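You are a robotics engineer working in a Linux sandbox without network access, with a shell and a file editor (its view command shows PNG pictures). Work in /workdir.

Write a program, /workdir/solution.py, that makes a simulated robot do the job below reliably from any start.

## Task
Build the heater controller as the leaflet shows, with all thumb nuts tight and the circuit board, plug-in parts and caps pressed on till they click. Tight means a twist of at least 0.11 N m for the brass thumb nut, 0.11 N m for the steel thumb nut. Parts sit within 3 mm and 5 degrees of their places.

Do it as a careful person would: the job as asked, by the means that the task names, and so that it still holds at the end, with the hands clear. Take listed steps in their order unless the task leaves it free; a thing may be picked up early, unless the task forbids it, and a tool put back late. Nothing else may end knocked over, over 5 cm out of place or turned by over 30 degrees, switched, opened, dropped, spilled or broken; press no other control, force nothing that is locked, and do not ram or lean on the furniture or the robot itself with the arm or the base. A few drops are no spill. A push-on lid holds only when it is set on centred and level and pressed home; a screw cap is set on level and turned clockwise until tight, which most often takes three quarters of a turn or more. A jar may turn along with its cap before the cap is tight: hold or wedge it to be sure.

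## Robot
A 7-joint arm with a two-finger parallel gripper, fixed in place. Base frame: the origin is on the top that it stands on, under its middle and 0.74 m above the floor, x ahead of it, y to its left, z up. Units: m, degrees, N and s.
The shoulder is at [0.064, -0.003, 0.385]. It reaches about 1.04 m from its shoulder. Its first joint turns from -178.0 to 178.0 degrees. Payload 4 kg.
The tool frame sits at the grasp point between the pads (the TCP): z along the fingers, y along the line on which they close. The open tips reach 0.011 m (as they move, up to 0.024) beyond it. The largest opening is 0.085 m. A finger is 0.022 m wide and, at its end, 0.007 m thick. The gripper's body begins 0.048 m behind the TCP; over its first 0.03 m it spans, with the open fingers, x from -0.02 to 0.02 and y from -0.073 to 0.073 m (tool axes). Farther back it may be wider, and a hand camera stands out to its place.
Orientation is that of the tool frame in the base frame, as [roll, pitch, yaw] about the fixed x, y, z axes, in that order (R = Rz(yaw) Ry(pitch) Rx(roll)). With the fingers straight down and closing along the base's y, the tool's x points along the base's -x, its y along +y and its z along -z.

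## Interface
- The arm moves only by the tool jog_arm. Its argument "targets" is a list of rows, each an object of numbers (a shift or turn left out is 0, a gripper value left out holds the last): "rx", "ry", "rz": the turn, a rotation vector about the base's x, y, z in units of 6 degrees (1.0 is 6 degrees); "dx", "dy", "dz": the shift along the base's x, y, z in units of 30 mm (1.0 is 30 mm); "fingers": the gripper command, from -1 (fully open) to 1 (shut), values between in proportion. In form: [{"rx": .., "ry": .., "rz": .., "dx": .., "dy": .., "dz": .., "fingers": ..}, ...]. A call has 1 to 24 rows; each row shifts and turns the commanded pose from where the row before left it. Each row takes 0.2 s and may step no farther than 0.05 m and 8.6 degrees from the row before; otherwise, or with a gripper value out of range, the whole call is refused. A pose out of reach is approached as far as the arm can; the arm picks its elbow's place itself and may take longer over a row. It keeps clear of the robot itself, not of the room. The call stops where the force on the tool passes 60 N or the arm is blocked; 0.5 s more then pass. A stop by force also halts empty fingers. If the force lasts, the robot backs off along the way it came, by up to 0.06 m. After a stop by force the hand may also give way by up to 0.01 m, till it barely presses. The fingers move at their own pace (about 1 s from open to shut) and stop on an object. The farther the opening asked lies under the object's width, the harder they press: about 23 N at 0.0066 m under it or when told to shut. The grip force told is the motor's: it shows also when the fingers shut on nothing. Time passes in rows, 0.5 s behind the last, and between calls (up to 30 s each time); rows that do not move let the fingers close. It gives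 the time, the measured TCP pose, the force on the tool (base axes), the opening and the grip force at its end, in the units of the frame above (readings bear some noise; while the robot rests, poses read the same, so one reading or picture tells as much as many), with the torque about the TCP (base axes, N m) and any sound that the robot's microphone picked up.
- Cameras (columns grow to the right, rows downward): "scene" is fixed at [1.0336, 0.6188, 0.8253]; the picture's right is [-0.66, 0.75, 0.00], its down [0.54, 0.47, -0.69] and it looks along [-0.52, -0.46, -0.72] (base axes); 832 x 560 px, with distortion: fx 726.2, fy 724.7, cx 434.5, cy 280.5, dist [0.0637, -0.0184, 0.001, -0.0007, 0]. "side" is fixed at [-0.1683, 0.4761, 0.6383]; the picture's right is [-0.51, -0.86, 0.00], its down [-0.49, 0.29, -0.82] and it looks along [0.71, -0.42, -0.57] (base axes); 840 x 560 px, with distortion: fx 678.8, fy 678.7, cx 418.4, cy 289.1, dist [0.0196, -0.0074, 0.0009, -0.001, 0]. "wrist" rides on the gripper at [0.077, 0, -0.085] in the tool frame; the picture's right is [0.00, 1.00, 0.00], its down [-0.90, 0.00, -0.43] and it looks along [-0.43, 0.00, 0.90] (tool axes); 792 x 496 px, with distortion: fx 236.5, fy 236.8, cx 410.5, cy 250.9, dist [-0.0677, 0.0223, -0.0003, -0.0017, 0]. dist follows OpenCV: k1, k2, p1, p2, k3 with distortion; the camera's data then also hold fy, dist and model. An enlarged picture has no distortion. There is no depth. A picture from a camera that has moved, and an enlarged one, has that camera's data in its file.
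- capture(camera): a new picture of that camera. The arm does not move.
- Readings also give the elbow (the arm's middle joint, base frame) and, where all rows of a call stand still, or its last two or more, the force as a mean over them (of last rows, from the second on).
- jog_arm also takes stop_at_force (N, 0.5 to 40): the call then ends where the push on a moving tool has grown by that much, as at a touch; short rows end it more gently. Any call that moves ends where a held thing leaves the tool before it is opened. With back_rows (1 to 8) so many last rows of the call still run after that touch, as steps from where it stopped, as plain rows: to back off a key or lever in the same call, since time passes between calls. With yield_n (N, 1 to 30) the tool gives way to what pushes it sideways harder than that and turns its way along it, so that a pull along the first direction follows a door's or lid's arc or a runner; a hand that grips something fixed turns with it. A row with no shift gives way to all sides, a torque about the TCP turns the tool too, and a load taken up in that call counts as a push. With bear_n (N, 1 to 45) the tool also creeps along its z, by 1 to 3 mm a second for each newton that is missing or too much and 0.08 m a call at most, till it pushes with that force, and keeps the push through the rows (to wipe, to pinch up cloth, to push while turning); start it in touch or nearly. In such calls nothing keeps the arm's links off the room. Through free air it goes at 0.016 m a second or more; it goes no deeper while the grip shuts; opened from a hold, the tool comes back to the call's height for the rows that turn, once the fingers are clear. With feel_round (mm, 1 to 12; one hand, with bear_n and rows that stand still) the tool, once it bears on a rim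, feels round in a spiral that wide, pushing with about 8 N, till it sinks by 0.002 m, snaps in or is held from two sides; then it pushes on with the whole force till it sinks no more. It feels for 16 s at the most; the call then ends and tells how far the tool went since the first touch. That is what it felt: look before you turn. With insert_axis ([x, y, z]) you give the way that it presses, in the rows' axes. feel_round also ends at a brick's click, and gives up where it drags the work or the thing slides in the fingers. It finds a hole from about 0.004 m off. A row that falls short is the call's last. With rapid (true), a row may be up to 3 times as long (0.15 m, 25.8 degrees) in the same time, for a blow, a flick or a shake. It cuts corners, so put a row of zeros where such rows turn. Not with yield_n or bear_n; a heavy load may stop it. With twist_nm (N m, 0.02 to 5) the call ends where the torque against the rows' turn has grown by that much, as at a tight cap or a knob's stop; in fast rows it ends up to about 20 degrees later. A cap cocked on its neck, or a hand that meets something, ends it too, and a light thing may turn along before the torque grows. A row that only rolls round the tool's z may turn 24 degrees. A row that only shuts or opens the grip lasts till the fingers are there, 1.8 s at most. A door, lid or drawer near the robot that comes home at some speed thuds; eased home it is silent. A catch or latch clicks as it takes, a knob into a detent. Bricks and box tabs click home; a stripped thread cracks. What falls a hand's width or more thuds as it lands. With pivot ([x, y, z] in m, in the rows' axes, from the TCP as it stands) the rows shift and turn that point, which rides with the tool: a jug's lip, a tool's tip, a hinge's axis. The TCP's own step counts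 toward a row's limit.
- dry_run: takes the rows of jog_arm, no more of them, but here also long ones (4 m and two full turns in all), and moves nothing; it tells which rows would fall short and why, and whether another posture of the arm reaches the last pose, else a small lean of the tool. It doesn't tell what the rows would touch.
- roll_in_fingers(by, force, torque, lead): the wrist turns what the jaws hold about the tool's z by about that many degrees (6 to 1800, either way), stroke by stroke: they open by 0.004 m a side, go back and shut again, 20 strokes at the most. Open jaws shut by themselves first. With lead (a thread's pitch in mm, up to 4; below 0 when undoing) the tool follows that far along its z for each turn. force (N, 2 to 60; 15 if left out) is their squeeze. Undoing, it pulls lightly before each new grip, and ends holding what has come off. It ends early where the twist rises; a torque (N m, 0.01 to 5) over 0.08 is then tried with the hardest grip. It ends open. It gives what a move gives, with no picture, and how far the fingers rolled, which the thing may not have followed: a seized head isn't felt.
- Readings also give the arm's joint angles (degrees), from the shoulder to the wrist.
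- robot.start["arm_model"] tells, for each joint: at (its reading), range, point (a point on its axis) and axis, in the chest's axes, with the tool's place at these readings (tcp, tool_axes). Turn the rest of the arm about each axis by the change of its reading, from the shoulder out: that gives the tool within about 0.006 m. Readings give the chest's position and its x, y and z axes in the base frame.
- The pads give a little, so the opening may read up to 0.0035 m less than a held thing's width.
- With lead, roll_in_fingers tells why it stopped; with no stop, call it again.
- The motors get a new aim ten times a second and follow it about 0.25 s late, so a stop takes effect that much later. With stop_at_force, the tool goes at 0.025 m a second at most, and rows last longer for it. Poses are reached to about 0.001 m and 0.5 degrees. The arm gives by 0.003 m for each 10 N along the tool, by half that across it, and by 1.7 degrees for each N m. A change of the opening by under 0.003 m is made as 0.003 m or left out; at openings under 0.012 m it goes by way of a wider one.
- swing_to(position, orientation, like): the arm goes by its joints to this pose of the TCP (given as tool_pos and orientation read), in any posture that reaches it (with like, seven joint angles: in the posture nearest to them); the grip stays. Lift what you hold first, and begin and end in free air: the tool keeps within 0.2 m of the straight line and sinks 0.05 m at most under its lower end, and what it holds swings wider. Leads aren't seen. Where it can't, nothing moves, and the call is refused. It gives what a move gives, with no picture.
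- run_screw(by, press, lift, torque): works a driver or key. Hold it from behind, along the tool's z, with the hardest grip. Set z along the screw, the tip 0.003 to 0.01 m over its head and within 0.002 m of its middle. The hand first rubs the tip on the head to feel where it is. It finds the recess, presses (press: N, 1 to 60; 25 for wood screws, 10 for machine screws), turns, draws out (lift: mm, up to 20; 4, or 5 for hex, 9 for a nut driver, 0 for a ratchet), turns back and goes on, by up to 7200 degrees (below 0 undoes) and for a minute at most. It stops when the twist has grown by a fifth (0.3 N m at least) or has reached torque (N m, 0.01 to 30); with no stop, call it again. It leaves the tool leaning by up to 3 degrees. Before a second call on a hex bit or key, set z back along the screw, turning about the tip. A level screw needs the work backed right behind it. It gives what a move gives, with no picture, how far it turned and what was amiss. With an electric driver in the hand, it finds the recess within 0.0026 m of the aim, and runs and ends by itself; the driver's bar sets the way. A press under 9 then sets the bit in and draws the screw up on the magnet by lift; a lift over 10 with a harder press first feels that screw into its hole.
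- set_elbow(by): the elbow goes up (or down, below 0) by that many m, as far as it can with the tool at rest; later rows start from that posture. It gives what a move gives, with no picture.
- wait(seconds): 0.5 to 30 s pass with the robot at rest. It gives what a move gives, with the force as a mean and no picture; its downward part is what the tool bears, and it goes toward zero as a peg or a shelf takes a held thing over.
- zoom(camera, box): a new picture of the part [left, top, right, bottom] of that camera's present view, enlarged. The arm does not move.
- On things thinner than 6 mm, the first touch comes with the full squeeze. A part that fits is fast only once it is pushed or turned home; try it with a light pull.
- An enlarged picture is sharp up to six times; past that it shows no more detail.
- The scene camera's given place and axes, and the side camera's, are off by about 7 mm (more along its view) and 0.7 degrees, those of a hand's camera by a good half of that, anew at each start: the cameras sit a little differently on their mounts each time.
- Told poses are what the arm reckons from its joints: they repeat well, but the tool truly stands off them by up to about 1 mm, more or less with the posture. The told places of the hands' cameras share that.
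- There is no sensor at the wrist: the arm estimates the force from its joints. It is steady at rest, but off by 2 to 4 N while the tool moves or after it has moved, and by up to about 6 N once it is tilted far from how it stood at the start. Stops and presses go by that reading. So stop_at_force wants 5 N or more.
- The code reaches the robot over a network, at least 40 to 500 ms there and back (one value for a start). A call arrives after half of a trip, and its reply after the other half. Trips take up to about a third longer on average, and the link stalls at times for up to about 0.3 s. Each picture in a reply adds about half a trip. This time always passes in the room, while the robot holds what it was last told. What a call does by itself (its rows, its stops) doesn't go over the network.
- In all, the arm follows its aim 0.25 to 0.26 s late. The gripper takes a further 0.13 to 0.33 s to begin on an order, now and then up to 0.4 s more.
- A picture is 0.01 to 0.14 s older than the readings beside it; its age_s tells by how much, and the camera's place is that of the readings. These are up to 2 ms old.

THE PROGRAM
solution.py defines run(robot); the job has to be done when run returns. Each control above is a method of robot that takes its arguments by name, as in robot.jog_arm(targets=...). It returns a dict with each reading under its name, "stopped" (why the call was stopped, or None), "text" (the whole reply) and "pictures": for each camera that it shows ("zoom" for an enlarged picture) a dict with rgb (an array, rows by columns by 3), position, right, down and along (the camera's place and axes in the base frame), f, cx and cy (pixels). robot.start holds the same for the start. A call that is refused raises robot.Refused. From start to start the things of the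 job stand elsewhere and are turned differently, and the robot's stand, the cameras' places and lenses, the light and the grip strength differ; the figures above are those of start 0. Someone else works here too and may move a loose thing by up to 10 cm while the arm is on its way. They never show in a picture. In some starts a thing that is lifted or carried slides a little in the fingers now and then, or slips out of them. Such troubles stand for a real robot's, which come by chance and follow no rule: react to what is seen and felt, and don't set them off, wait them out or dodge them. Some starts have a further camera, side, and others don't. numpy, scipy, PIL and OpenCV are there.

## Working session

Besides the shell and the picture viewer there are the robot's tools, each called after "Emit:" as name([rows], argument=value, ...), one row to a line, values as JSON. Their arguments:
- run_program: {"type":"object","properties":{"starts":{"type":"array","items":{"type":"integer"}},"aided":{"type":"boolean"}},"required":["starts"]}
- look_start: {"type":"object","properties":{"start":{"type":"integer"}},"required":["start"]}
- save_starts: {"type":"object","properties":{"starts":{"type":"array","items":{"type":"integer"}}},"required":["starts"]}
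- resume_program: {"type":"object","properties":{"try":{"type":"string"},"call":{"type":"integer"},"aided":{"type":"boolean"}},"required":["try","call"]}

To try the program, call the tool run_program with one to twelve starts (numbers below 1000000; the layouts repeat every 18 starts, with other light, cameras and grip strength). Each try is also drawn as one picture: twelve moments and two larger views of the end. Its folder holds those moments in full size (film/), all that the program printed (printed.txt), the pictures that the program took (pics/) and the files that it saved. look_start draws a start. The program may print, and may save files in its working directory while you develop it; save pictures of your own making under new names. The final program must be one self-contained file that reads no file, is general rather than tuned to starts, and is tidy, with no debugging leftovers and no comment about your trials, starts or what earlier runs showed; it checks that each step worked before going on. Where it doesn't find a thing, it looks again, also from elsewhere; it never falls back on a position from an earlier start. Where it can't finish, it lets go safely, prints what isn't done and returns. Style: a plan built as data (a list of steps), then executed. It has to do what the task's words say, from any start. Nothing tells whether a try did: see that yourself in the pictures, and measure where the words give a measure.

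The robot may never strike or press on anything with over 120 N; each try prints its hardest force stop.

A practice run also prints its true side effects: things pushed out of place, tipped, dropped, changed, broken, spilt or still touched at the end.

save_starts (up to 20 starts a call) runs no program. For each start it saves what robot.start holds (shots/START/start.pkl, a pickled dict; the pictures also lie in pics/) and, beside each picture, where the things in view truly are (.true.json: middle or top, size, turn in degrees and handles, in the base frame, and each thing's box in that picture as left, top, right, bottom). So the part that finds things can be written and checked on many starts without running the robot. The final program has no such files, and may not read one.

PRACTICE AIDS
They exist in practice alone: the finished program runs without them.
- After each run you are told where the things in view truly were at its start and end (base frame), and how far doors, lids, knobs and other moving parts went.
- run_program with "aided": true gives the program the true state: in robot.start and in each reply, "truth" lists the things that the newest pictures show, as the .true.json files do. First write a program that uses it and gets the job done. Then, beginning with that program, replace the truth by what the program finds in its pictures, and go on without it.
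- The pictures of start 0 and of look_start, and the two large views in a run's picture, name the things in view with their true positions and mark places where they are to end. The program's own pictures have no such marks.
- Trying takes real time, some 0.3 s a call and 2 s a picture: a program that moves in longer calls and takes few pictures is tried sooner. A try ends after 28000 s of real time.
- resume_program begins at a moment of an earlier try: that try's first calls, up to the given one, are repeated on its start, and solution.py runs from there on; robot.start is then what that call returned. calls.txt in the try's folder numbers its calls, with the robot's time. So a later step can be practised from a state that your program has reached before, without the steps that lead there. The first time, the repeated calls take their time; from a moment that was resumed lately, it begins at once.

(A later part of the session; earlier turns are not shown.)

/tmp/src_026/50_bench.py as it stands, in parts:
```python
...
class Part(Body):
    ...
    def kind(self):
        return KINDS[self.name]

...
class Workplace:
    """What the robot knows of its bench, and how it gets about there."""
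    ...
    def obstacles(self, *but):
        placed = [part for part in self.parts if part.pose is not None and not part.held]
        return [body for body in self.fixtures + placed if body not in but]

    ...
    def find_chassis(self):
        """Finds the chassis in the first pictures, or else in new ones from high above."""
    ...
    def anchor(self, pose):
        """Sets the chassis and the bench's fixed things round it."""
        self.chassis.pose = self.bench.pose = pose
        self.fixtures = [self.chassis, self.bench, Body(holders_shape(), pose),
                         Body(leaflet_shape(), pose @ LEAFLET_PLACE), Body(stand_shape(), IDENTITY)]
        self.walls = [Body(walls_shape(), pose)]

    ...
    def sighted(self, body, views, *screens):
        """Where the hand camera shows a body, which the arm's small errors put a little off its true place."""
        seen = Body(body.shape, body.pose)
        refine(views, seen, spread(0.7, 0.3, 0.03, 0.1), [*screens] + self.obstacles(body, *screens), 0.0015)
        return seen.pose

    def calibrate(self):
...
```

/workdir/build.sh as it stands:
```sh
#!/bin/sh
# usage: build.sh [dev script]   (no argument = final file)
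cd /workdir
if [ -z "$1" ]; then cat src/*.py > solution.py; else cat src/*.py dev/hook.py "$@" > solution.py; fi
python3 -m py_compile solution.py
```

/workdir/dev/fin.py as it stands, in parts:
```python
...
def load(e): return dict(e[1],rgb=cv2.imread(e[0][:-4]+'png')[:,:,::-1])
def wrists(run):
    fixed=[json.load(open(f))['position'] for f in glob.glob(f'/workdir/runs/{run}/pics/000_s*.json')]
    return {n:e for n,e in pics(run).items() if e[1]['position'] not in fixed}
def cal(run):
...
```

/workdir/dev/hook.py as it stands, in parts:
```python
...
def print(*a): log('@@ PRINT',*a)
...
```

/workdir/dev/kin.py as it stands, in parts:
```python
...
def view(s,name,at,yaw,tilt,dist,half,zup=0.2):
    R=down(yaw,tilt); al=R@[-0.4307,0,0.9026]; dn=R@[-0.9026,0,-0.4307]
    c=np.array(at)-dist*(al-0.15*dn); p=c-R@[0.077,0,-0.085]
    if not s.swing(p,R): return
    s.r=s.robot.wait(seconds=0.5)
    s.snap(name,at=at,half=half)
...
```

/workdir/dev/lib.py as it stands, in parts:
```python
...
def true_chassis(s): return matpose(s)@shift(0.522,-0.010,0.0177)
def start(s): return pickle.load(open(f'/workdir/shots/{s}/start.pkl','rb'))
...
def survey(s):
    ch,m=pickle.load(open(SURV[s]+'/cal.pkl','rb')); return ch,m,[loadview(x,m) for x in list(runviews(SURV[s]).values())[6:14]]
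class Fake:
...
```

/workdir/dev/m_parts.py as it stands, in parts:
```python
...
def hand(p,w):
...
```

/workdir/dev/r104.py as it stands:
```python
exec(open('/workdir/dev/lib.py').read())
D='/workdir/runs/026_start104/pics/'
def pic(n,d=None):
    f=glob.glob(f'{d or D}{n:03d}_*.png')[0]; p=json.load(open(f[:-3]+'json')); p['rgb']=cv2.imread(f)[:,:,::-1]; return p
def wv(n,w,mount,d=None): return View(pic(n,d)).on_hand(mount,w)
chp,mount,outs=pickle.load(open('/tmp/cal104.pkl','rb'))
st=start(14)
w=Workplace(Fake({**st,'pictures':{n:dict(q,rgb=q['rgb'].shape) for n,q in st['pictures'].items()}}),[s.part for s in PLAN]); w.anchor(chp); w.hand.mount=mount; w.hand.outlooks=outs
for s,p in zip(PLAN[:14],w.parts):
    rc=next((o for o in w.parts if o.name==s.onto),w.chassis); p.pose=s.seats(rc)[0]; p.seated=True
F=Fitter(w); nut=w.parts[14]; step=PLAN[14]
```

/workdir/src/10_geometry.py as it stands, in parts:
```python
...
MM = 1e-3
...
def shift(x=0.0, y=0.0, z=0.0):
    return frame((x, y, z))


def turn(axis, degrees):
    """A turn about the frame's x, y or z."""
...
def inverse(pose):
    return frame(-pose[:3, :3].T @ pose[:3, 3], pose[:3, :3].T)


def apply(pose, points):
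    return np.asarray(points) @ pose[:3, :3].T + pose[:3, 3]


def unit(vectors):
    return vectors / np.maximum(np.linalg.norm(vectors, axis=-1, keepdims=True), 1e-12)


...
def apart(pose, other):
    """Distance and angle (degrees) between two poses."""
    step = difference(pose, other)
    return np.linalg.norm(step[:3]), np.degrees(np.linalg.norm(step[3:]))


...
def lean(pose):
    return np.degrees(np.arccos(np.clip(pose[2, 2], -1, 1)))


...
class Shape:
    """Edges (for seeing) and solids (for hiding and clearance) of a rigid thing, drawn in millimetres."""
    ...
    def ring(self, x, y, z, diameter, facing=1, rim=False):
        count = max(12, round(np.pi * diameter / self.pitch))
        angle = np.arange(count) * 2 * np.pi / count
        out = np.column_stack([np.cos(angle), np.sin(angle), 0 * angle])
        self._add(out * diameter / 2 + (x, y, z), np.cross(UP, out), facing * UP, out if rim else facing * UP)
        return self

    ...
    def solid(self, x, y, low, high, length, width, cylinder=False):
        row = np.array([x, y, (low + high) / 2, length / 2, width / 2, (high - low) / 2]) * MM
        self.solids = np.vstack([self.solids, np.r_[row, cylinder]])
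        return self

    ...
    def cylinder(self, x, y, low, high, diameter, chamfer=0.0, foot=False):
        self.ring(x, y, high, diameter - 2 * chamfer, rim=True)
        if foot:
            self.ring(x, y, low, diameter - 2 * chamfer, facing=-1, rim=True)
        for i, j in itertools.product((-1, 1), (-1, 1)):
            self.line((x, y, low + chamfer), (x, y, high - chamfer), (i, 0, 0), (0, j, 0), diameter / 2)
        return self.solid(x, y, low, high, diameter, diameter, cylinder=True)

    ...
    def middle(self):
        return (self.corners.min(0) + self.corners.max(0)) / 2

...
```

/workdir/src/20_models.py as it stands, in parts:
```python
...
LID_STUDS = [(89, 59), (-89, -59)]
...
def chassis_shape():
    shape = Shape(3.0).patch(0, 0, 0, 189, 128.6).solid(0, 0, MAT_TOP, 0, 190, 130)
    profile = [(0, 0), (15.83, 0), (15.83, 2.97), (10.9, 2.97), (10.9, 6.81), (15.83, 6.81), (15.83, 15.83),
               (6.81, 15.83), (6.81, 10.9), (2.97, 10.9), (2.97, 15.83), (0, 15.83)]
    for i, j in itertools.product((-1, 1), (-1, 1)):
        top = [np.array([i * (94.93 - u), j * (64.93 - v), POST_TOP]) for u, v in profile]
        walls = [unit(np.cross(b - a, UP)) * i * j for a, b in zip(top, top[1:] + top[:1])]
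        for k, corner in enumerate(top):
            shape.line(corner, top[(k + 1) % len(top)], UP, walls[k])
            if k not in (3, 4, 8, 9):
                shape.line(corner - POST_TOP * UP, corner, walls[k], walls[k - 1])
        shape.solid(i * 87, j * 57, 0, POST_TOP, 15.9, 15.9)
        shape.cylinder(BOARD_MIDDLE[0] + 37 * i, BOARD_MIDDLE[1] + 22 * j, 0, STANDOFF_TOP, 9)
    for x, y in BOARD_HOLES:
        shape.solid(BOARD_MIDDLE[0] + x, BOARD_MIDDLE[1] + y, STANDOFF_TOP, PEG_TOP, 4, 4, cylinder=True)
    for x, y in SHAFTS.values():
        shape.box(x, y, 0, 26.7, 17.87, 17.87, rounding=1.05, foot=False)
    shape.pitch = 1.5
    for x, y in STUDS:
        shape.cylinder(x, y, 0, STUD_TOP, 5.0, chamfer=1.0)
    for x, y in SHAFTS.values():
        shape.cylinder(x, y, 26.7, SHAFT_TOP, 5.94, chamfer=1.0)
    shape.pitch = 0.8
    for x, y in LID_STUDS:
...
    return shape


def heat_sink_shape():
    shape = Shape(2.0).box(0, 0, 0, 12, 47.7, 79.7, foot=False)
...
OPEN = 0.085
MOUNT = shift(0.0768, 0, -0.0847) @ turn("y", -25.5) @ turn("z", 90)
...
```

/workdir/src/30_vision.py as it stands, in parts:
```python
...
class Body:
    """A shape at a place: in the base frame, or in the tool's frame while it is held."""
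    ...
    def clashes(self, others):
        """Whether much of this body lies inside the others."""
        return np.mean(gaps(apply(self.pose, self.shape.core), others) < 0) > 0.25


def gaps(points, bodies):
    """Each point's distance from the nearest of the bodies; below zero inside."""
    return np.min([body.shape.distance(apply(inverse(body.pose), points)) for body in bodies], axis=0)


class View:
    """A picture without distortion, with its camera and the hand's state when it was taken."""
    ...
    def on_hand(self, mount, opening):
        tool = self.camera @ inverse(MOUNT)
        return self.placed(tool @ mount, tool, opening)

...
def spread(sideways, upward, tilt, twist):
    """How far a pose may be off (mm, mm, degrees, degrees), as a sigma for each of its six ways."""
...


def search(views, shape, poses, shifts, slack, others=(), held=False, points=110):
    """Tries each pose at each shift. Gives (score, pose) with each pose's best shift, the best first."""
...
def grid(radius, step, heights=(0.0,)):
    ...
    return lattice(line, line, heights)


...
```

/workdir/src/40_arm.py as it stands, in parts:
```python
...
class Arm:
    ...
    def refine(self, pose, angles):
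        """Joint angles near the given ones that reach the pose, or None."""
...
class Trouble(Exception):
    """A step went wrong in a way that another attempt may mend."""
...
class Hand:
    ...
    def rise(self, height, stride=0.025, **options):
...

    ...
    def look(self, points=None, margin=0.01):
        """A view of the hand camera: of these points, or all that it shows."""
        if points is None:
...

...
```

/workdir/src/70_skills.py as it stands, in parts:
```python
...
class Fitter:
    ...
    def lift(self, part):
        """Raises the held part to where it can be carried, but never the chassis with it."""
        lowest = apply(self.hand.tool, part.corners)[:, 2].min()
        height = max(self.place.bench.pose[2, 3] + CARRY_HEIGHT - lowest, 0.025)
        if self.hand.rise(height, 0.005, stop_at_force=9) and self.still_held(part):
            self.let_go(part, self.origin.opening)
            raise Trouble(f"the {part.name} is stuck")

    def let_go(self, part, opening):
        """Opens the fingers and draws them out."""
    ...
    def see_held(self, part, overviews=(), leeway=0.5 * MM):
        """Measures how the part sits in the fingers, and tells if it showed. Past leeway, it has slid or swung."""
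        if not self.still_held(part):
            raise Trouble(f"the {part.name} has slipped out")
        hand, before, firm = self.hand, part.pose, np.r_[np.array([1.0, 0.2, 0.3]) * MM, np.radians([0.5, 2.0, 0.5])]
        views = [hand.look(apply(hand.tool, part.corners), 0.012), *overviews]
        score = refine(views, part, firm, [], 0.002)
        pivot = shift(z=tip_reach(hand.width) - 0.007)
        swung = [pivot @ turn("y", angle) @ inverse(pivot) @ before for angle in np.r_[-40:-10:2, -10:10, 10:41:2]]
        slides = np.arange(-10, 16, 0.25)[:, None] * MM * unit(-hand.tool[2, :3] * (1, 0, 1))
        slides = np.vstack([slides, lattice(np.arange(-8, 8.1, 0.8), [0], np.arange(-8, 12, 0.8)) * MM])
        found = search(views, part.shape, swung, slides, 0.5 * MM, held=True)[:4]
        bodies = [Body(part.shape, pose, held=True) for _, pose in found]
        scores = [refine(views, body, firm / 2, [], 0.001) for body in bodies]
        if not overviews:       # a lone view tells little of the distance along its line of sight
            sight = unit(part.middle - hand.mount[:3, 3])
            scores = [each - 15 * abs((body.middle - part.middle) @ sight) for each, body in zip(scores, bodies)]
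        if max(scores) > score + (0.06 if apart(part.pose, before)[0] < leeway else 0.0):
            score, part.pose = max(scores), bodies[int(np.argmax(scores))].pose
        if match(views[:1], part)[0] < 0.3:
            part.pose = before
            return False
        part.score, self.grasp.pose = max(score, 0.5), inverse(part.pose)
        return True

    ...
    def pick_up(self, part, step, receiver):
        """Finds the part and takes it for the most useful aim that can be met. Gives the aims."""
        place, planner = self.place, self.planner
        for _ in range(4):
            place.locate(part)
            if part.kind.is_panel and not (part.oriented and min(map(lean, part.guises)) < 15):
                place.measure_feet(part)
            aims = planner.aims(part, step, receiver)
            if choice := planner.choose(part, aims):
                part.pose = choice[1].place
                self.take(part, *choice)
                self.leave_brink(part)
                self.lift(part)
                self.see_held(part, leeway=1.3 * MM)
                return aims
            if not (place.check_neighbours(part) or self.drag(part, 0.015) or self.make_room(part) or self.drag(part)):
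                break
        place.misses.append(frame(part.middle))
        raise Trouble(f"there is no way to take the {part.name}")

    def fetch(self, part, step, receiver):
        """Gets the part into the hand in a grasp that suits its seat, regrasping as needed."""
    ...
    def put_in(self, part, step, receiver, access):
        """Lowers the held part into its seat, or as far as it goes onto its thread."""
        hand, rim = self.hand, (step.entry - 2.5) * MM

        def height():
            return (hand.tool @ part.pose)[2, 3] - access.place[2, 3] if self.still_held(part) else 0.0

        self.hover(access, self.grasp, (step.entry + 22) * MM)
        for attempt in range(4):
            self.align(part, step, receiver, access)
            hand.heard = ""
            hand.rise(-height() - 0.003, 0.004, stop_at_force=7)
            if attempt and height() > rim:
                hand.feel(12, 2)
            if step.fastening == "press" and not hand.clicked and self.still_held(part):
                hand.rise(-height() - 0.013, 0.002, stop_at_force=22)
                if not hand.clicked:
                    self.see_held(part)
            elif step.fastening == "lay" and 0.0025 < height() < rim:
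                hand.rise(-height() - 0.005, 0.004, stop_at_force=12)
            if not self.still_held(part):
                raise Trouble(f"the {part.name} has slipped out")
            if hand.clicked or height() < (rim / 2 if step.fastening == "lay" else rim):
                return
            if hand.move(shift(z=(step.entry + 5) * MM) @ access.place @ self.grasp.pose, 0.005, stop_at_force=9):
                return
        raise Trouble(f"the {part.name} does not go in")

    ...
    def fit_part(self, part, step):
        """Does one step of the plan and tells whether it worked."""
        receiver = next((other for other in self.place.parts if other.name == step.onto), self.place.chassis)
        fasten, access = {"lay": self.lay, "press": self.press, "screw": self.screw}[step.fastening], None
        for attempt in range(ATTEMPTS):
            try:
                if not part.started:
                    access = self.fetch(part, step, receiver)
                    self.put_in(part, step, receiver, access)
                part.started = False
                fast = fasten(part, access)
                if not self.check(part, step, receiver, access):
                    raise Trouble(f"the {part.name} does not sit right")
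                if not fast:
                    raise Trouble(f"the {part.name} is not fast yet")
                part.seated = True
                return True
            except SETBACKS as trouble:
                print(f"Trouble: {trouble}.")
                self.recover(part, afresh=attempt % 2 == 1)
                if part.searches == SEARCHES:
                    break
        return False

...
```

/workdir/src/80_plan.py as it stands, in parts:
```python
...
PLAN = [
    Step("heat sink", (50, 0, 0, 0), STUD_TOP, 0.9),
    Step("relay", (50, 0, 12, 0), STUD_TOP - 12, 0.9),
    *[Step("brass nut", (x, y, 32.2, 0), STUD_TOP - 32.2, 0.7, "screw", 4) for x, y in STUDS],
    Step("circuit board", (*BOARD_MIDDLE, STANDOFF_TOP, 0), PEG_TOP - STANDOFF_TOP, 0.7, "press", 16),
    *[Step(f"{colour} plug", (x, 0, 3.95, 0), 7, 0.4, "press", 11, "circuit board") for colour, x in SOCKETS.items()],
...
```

```bash
cd /workdir; python3 - <<'E'
def sub(f,a,b):
    s=open(f).read(); assert s.count(a)==1,(f,a,s.count(a)); open(f,'w').write(s.replace(a,b))
S='src/70_skills.py'
sub(S,'''        views = [hand.look(apply(hand.tool, part.corners), 0.012), *overviews]
''','''        sight = unit(part.middle - hand.mount[:3, 3])
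        if part.kind.is_small:  # a second view from nearly the same side would only blur the distance
            overviews = [view for view in overviews if sight @ unit(-apply(inverse(hand.tool), view.eye)) < 0.9]
        views = [hand.look(apply(hand.tool, part.corners), 0.012), *overviews]
''')
sub(S,'''            sight = unit(part.middle - hand.mount[:3, 3])
            scores = [each''','''            scores = [each''')
sub(S,'''                hand.rise(-height() - 0.013, 0.002, stop_at_force=22)
                if not hand.clicked:
                    self.see_held(part)
            elif step.fastening == "lay" and 0.0025 < height() < rim:
                hand.rise(-height() - 0.005, 0.004, stop_at_force=12)
''','''                hand.rise(-height() - 0.013, 0.002, stop_at_force=22)
            elif step.fastening == "lay" and 0.0025 < height() < rim:
                hand.rise(-height() - 0.005, 0.004, stop_at_force=12)
            if step.fastening != "lay" and not hand.clicked:
                self.see_held(part)
''')
sub(S,'''                self.lift(part)
                self.see_held(part, leeway=1.3 * MM)
''','''                self.lift(part)
                part.started = False
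                self.see_held(part, leeway=1.3 * MM)
''')
sub(S,'''        """Does one step of the plan and tells whether it worked."""''','''        """Does one step of the plan and tells whether it worked. A part that won't go home is taken out again."""''')
sub(S,"                if not part.started:\n","                if not part.started or attempt % 3 == 2:\n")
E
grep -n "def see_held" -A32 src/70_skills.py | head -40; python3 - <<'E'
from PIL import Image
S=Image.new('RGB',(1600,1000))
for i,s in enumerate((100,101,102,103,105,106,107)):
    im=Image.open(f'/workdir/runs/026_start{s}/film.png').crop((640,600,1280,1000)).resize((533,333),Image.LANCZOS); S.paste(im,(i%3*533,i//3*333))
S.save('/tmp/sheet.png')
E
```

```text
82:    def see_held(self, part, overviews=(), leeway=0.5 * MM):
83-        """Measures how the part sits in the fingers, and tells if it showed. Past leeway, it has slid or swung."""
84-        if not self.still_held(part):
85-            raise Trouble(f"the {part.name} has slipped out")
86-        hand, before, firm = self.hand, part.pose, np.r_[np.array([1.0, 0.2, 0.3]) * MM, np.radians([0.5, 2.0, 0.5])]
87-        sight = unit(part.middle - hand.mount[:3, 3])
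88-        if part.kind.is_small:  # a second view from nearly the same side would only blur the distance
89-            overviews = [view for view in overviews if sight @ unit(-apply(inverse(hand.tool), view.eye)) < 0.9]
90-        views = [hand.look(apply(hand.tool, part.corners), 0.012), *overviews]
91-        score = refine(views, part, firm, [], 0.002)
92-        pivot = shift(z=tip_reach(hand.width) - 0.007)
93-        swung = [pivot @ turn("y", angle) @ inverse(pivot) @ before for angle in np.r_[-40:-10:2, -10:10, 10:41:2]]
94-        slides = np.arange(-10, 16, 0.25)[:, None] * MM * unit(-hand.tool[2, :3] * (1, 0, 1))
95-        slides = np.vstack([slides, lattice(np.arange(-8, 8.1, 0.8), [0], np.arange(-8, 12, 0.8)) * MM])
96-        found = search(views, part.shape, swung, slides, 0.5 * MM, held=True)[:4]
97-        bodies = [Body(part.shape, pose, held=True) for _, pose in found]
98-        scores = [refine(views, body, firm / 2, [], 0.001) for body in bodies]
99-        if not overviews:       # a lone view tells little of the distance along its line of sight
100-            scores = [each - 15 * abs((body.middle - part.middle) @ sight) for each, body in zip(scores, bodies)]
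101-        if max(scores) > score + (0.06 if apart(part.pose, before)[0] < leeway else 0.0):
102-            score, part.pose = max(scores), bodies[int(np.argmax(scores))].pose
103-        if match(views[:1], part)[0] < 0.3:
104-            part.pose = before
105-            return False
106-        part.score, self.grasp.pose = max(score, 0.5), inverse(part.pose)
107-        return True
108-
109-    def hover(self, access, grasp, height):
110-        """Brings the hand that high over where it holds a part in this grasp at this place."""
111-        place, tool = self.place, access.place @ grasp.pose
112-        goal = shift(z=height) @ tool
113-        angles = place.arm.refine(goal, access.angles)
114-        if angles is None or not place.arm.within_limits(angles):
```

View /tmp/sheet.png

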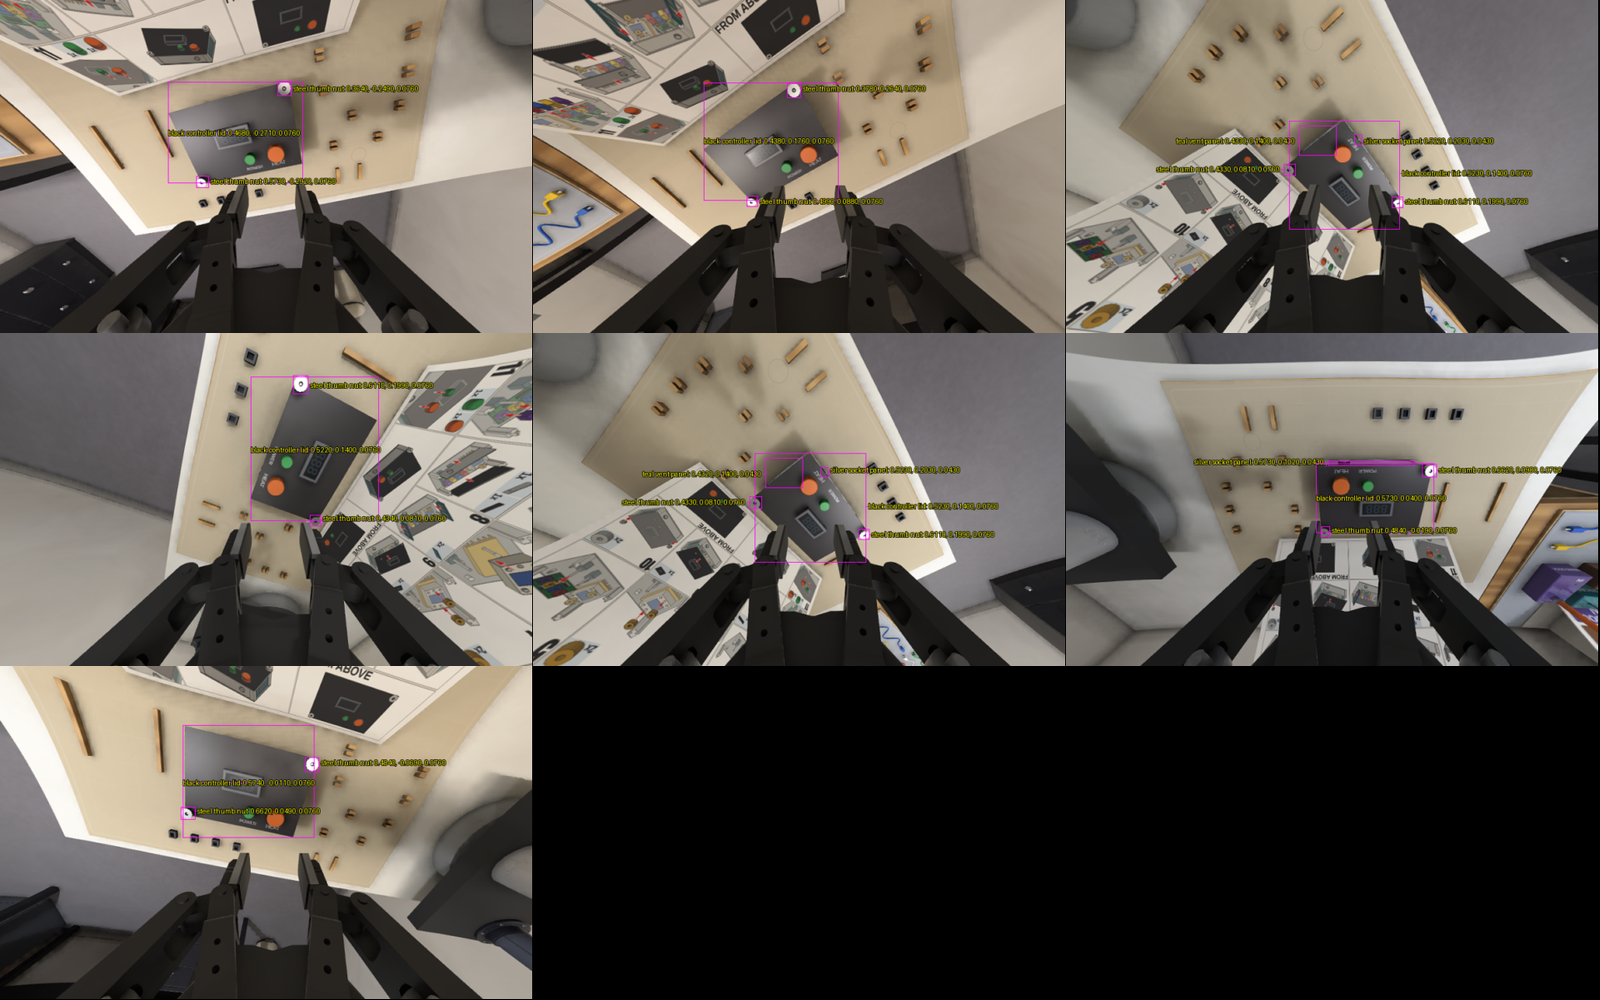

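```bash
cd /workdir; grep -h "TROUBLE.*stuck" runs/0*/log.txt | sort | uniq -c; python3 - <<'E'
def sub(f,a,b):
    s=open(f).read(); assert s.count(a)==1,(f,a,s.count(a)); open(f,'w').write(s.replace(a,b))
S='src/70_skills.py'
sub(S,'''                part.started = False
                self.see_held(part, leeway''','''                self.see_held(part, leeway''')
sub(S,'''            self.let_go(part, self.origin.opening)
            raise Trouble(f"the {part.name} is stuck")''','''            self.let_go(part, self.origin.opening)
            part.started = part.clashes([Body(Shape(3.0).solid(0, 0, 0, 90, 205, 145), self.place.chassis.pose)])
            raise Trouble(f"the {part.name} is stuck")''')
sub(S,'''                if not part.started or attempt % 3 == 2:
                    access = self.fetch(part, step, receiver)
                    self.put_in(part, step, receiver, access)
                part.started = False
''','''                started, part.started = part.started, False
                if not (started and access) or attempt % 3 == 2:
                    access = self.fetch(part, step, receiver)
                    self.put_in(part, step, receiver, access)
''')
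sub(S,"part.clashes([Body(Shape(3.0).solid(0, 0, 0, 90, 205, 145), self.place.chassis.pose)])","gaps(part.middle[None], self.place.riders)[0] < 0.02")
sub(S,"Raises the held part to where it can be carried, but never the chassis with it.","Raises the held part to where it can be carried, but leaves it where it is fast on the chassis.")
E
grep -n "stuck" -B6 src/70_skills.py | head -20; cat > /tmp/a.py <<'E'
exec(open('/workdir/dev/r104.py').read())
rng=np.random.default_rng(0); W=0.0165; nut.pose=shift(-0.0006,0,0.0292)@turn('x',180); nut.held=True
views=[wv(n,W,mount) for n in (849,854,859,864,869)]
c0=w.chassis.pose
for k in (1,2,3,5):
  out=''
  for t in range(8):
    e=shift(*rng.normal(0,0.0006,2))@c0@turn('z',rng.normal(0,0.15))
    seen=w.sighted(Body(w.chassis.shape,e),views[:k],nut,w.chassis)
    s=(inverse(chp)@seen@shift(.089,.059,.0529))[:3,3]*1e3; out+=f' {s[0]:.1f},{s[1]:.1f}'
  print(k,out)
E
OMP_NUM_THREADS=1 python3 /tmp/a.py
```

```text
      9 @@ TROUBLE steel nut the steel nut is stuck
58-        """Raises the held part to where it can be carried, but leaves it where it is fast on the chassis."""
59-        lowest = apply(self.hand.tool, part.corners)[:, 2].min()
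60-        height = max(self.place.bench.pose[2, 3] + CARRY_HEIGHT - lowest, 0.025)
61-        if self.hand.rise(height, 0.005, stop_at_force=9) and self.still_held(part):
62-            self.let_go(part, self.origin.opening)
63-            part.started = gaps(part.middle[None], self.place.riders)[0] < 0.02
64:            raise Trouble(f"the {part.name} is stuck")
1  89.2,58.7 89.3,58.7 89.2,58.7 89.2,58.7 89.2,58.7 89.3,58.7 89.2,58.8 89.3,58.7
2  89.3,58.7 89.2,58.8 89.2,58.7 89.2,58.8 89.2,58.8 89.2,58.8 89.2,58.8 87.9,59.5
3  86.7,60.4 89.2,58.9 89.2,58.9 89.3,58.8 89.2,58.9 89.2,58.8 89.2,58.9 89.1,58.9
5  89.1,58.9 89.1,58.9 88.0,59.6 89.2,58.8 89.1,58.9 89.1,58.9 89.2,58.9 89.1,58.9
```

```bash
cd /workdir; python3 - <<'E'
def sub(f,a,b):
    s=open(f).read(); assert s.count(a)==1,(f,a,s.count(a)); open(f,'w').write(s.replace(a,b))
M='src/20_models.py'
sub(M,'''    shape.pitch = 0.8
    for x, y in LID_STUDS:
        shape.cylinder(x, y, POST_TOP, LID_STUD_TOP, 5.0, chamfer=1.0)
''','''    for x, y in LID_STUDS:
        shape.cylinder(x, y, POST_TOP, LID_STUD_TOP, 5.0, chamfer=1.0)
    shape.pitch = 0.3
    for x, y in LID_STUDS:
        shape.ring(x, y, LID_STUD_TOP, 3.0)
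''')
E
sed -i 's/range(8)/range(16)/' /tmp/a.py; OMP_NUM_THREADS=1 python3 /tmp/a.py
```

```text
1  89.2,58.7 89.3,58.7 89.2,58.7 89.3,58.7 89.3,58.7 89.3,58.7 89.2,58.7 89.3,58.7 89.3,58.7 89.3,58.7 89.2,58.7 89.2,58.7 89.2,58.7 89.3,58.7 89.2,58.7 87.8,59.6
2  87.8,59.5 89.2,58.7 89.2,58.7 89.3,58.7 89.2,58.7 89.2,58.7 87.8,59.6 89.2,58.7 89.2,58.8 89.2,58.7 87.8,59.5 89.3,58.7 89.2,58.7 89.2,58.8 89.2,58.7 89.2,58.7
3  89.3,58.7 89.2,58.8 89.2,58.8 89.2,58.8 89.2,58.8 89.2,58.8 89.2,58.8 89.2,58.8 89.2,58.8 89.2,58.7 89.2,58.8 89.2,58.8 89.2,58.8 87.9,59.6 87.9,59.6 89.2,58.8
5  89.3,58.7 89.2,58.8 89.2,58.8 89.2,58.8 89.3,58.8 89.2,58.8 89.2,58.9 89.3,58.8 88.0,59.6 89.2,58.8 89.3,58.8 89.3,58.8 89.2,58.8 89.2,58.8 89.2,58.9 89.3,58.7
```

```bash
cd /workdir; grep -h "fit\[sighted\]" runs/02[345]_*/log.txt | python3 -c "
import sys,re,numpy as np
d=np.array([[float(x) for x in re.search(r'moved \[(\S+) (\S+) (\S+)',l).groups()] for l in sys.stdin]); r=np.hypot(d[:,0],d[:,1]); print(len(r),np.percentile(r,[50,75,90,95,99,100]))"
python3 - <<'E'
def sub(f,a,b):
    s=open(f).read(); assert s.count(a)==1,(f,a,s.count(a)); open(f,'w').write(s.replace(a,b))
sub('src/50_bench.py','''        seen = Body(body.shape, body.pose)
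        refine(views, seen, spread(0.7, 0.3, 0.03, 0.1), [*screens] + self.obstacles(body, *screens), 0.0015)
        return seen.pose
''','''        others, sigma = [*screens] + self.obstacles(body, *screens), spread(0.7, 0.3, 0.03, 0.1)
        _, shifted = search(views, body.shape, [body.pose], grid(0.002, 0.00025), 0.0003, others, points=1000)[0]
        near, far = Body(body.shape, body.pose), Body(body.shape, shifted)
        gain = refine(views, far, sigma, others, 0.0005) - refine(views, near, sigma, others, 0.0015)
        return far.pose if gain > 0.05 else near.pose
''')
E
sed -i 's/0.0006,2/0.0008,2/' /tmp/a.py; time OMP_NUM_THREADS=1 python3 /tmp/a.py
```

```text
497 [0.24       0.35355339 0.5348421  0.62592982 0.80792258 1.20104121]
1  89.2,58.7 89.3,58.7 89.2,58.7 89.3,58.7 89.3,58.7 89.3,58.7 89.2,58.7 89.3,58.7 89.3,58.7 89.3,58.7 89.2,58.7 89.2,58.7 89.2,58.7 89.3,58.7 89.2,58.7 89.2,58.7
2  89.3,58.7 89.2,58.7 89.2,58.7 89.3,58.7 89.2,58.7 89.2,58.7 89.3,58.7 89.3,58.7 89.2,58.8 89.2,58.7 89.2,58.7 89.3,58.7 89.2,58.8 89.2,58.8 89.3,58.7 89.2,58.8
3  89.3,58.7 89.2,58.8 89.3,58.8 89.2,58.8 89.3,58.7 89.2,58.8 89.2,58.8 89.2,58.8 89.2,58.8 89.2,58.7 89.2,58.8 89.3,58.8 89.3,58.8 89.3,58.8 89.3,58.8 89.2,58.8
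5  89.3,58.7 89.2,58.8 89.2,58.8 89.2,58.8 89.3,58.8 89.2,58.8 89.2,58.9 89.3,58.7 89.2,58.8 89.2,58.9 89.3,58.8 89.2,58.8 89.2,58.8 89.2,58.8 89.2,58.8 89.3,58.8
real	0m24.108s
user	0m23.982s
sys	0m0.121s
```

```bash
cd /workdir; cp /tmp/src_026/50_bench.py src/50_bench.py; diff -r /tmp/src_026 src | grep '^[<>]' | cut -c1-150; cat > /tmp/b.py <<'E'
exec(open('/workdir/dev/lib.py').read())
for s in range(18):
    try: st=start(s)
    except FileNotFoundError: continue
    p=st['pictures']; r=[find_chassis(View(p['wrist']).on_hand(MOUNT,OPEN))]
    if r[0][0]<0.5: r+=[find_chassis(View(p[n])) for n in p if n!='wrist']
    sc,pose=max(r,key=lambda x:x[0]); print(s,'%.2f'%sc,'%.0f/%.0f'%(np.linalg.norm((pose[:2,3]-true_chassis(s)[:2,3]))*1e3,apart(pose,true_chassis(s))[1]),end='; ',flush=True)
E
OMP_NUM_THREADS=1 python3 /tmp/b.py
```

```text
< POST_TOP, LID_TOP, STUD_TOP, LID_STUD_TOP, SHAFT_TOP, STANDOFF_TOP, PEG_TOP = 50.4, 52.9, 41.4, 61.3, 63.7, 8.3, 16.3
> POST_TOP, LID_TOP, STUD_TOP, LID_STUD_TOP, SHAFT_TOP, STANDOFF_TOP, PEG_TOP = 50.4, 52.9, 41.7, 63.0, 63.7, 8.3, 16.3
<         shape.cylinder(x, y, 0, STUD_TOP, 4.46, chamfer=0.86)
>         shape.cylinder(x, y, 0, STUD_TOP, 5.0, chamfer=1.0)
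<     shape.pitch = 0.8
<         shape.cylinder(x, y, POST_TOP, LID_STUD_TOP, 4.46, chamfer=0.86)
>         shape.cylinder(x, y, POST_TOP, LID_STUD_TOP, 5.0, chamfer=1.0)
>     shape.pitch = 0.3
>     for x, y in LID_STUDS:
>         shape.ring(x, y, LID_STUD_TOP, 3.0)
<     shape = Shape(1.2).cylinder(0, 0, 2.6, 12, 18.0, foot=True).ring(0, 0, 12, 5.6).ring(0, 0, 0, 5.6, facing=-1)
<     return shape.cylinder(0, 0, 0, 3.6, 10.0, foot=True)
>     """The bore's ends are drawn densely: they tell the plain top from the countersunk collar."""
>     shape = Shape(1.2).cylinder(0, 0, 2.9, 12.3, 18.0, foot=True).cylinder(0, 0, 0, 3.6, 10.8, 0.45, foot=True)
>     shape.pitch = 0.5
>     return shape.ring(0, 0, 12.3, 5.7).ring(0, 0, 0, 7.8, facing=-1)
<     "brass nut": Kind(nut_shape(), "brass", 8, 0, round_pinches(18, 2.6, 12), ANY_SIDE),
<     "steel nut": Kind(nut_shape(), "steel", 8, 0, round_pinches(18, 2.6, 12), ANY_SIDE, tint=0.12),
>     "brass nut": Kind(nut_shape(), "brass", 8, 0, round_pinches(18, 2.9, 12.3), ANY_SIDE),
>     "steel nut": Kind(nut_shape(), "steel", 8, 0, round_pinches(18, 2.9, 12.3), ANY_SIDE, tint=0.12),
<         """Raises the held part to where it can be carried, but never the chassis with it."""
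>         """Raises the held part to where it can be carried, but leaves it where it is fast on the chassis."""
>             part.started = gaps(part.middle[None], self.place.riders)[0] < 0.02
>         sight = unit(part.middle - hand.mount[:3, 3])
>         if part.kind.is_small:  # a second view from nearly the same side would only blur the distance
>             overviews = [view for view in overviews if sight @ unit(-apply(inverse(hand.tool), view.eye)) < 0.9]
<             sight = unit(part.middle - hand.mount[:3, 3])
<                 if not hand.clicked:
<                     self.see_held(part)
>             if step.fastening != "lay" and not hand.clicked:
>                 self.see_held(part)
<         """Does one step of the plan and tells whether it worked."""
>         """Does one step of the plan and tells whether it worked. A part that won't go home is taken out again."""
<                 if not part.started:
>                 started, part.started = part.started, False
>                 if not (started and access) or attempt % 3 == 2:
<                 part.started = False
0 0.69 4/1; 1 0.63 2/0; 2 0.62 7/1; 3 0.71 5/1; 4 0.70 2/0; 5 0.70 1/1; 6 0.60 1/1; 7 0.69 7/1; 8 0.70 7/0; 9 0.70 5/0; 10 0.73 2/1; 11 0.65 5/1; 12 0.57 2/1; 13 0.60 4/0; 14 0.75 2/0; 15 0.76 2/0; 16 0.71 3/1; 17 0.72 3/0; 
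```

```bash
cd /workdir; cat > /tmp/b.py <<'E'
exec(open('/workdir/dev/fin.py').read().replace("exec(open('/workdir/dev/lib.py').read())","exec(open('/workdir/dev/lib.py').read().replace('/workdir/src/',__import__('sys').argv[1]))"))
for s in range(100,108):
    run=f'026_start{s}'; ch,m,_=cal(run); W=list(wrists(run).values()); views=[View(load(e)).on_hand(m,OPEN) for e in W[6:14]]
    st=start(s%18); w=Workplace(Fake({**st,'pictures':{n:dict(q,rgb=q['rgb'].shape) for n,q in st['pictures'].items()}}),[x.part for x in PLAN]); w.anchor(ch); w.hand.mount=m; w.sweep=lambda *a:views; w.survey()
    print(s,sum(p.pose is None for p in w.parts),*[('None' if p.pose is None else '%.0f,%.0f/%.0f'%(*(apply(inverse(ch),p.middle)[:2]*1e3),lean(p.pose))) for p in w.parts if 'nut' in p.name],flush=True)
E
export OMP_NUM_THREADS=1 OPENBLAS_NUM_THREADS=1; python3 /tmp/b.py /tmp/src_026/ > /tmp/o1.txt & python3 /tmp/b.py /workdir/src/ > /tmp/o2.txt; wait; paste /tmp/o1.txt /tmp/o2.txt
```

```text
100 0 -46,101/1 -149,207/90 -340,46/6 -240,-146/4	100 0 -46,101/2 -149,207/93 -340,46/6 -240,-146/4
101 0 -344,35/1 -83,212/90 -264,-158/4 -69,90/1	101 0 -344,35/1 -83,212/88 -264,-158/4 -69,90/2
102 0 -126,60/1 -271,100/0 30,163/1 -152,10/3	102 0 -126,60/1 -271,100/0 -152,10/3 30,163/1
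103 0 -319,63/4 -377,3/97 -253,-144/3 -93,104/1	103 0 -319,63/4 -373,3/88 -253,-144/3 -93,104/1
104 0 -335,66/1 -273,130/0 -129,32/2 -84,176/2	104 0 -335,66/1 -273,130/0 -129,32/3 -84,176/2
105 0 -94,95/1 -348,164/2 -388,31/2 -346,-74/5	105 0 -94,95/1 -348,164/2 -387,31/2 -346,-74/5
106 0 -65,128/1 -334,215/86 -15,107/3 -339,-74/3	106 0 -65,128/1 -334,215/84 -15,107/4 -339,-73/4
107 0 -123,58/4 -77,102/86 -253,-132/4 12,98/2	107 0 -123,58/5 -77,101/84 -252,-132/3 11,98/0
```

```bash
cd /workdir; rm -rf /tmp/src_027; cp -r src /tmp/src_027; echo "CAP=6500" > dev/x_cap.py; ./build.sh dev/x_cap.py; df -h /workdir | tail -1
```

```text
/dev/vda        252G   19G   63G  23% /
```

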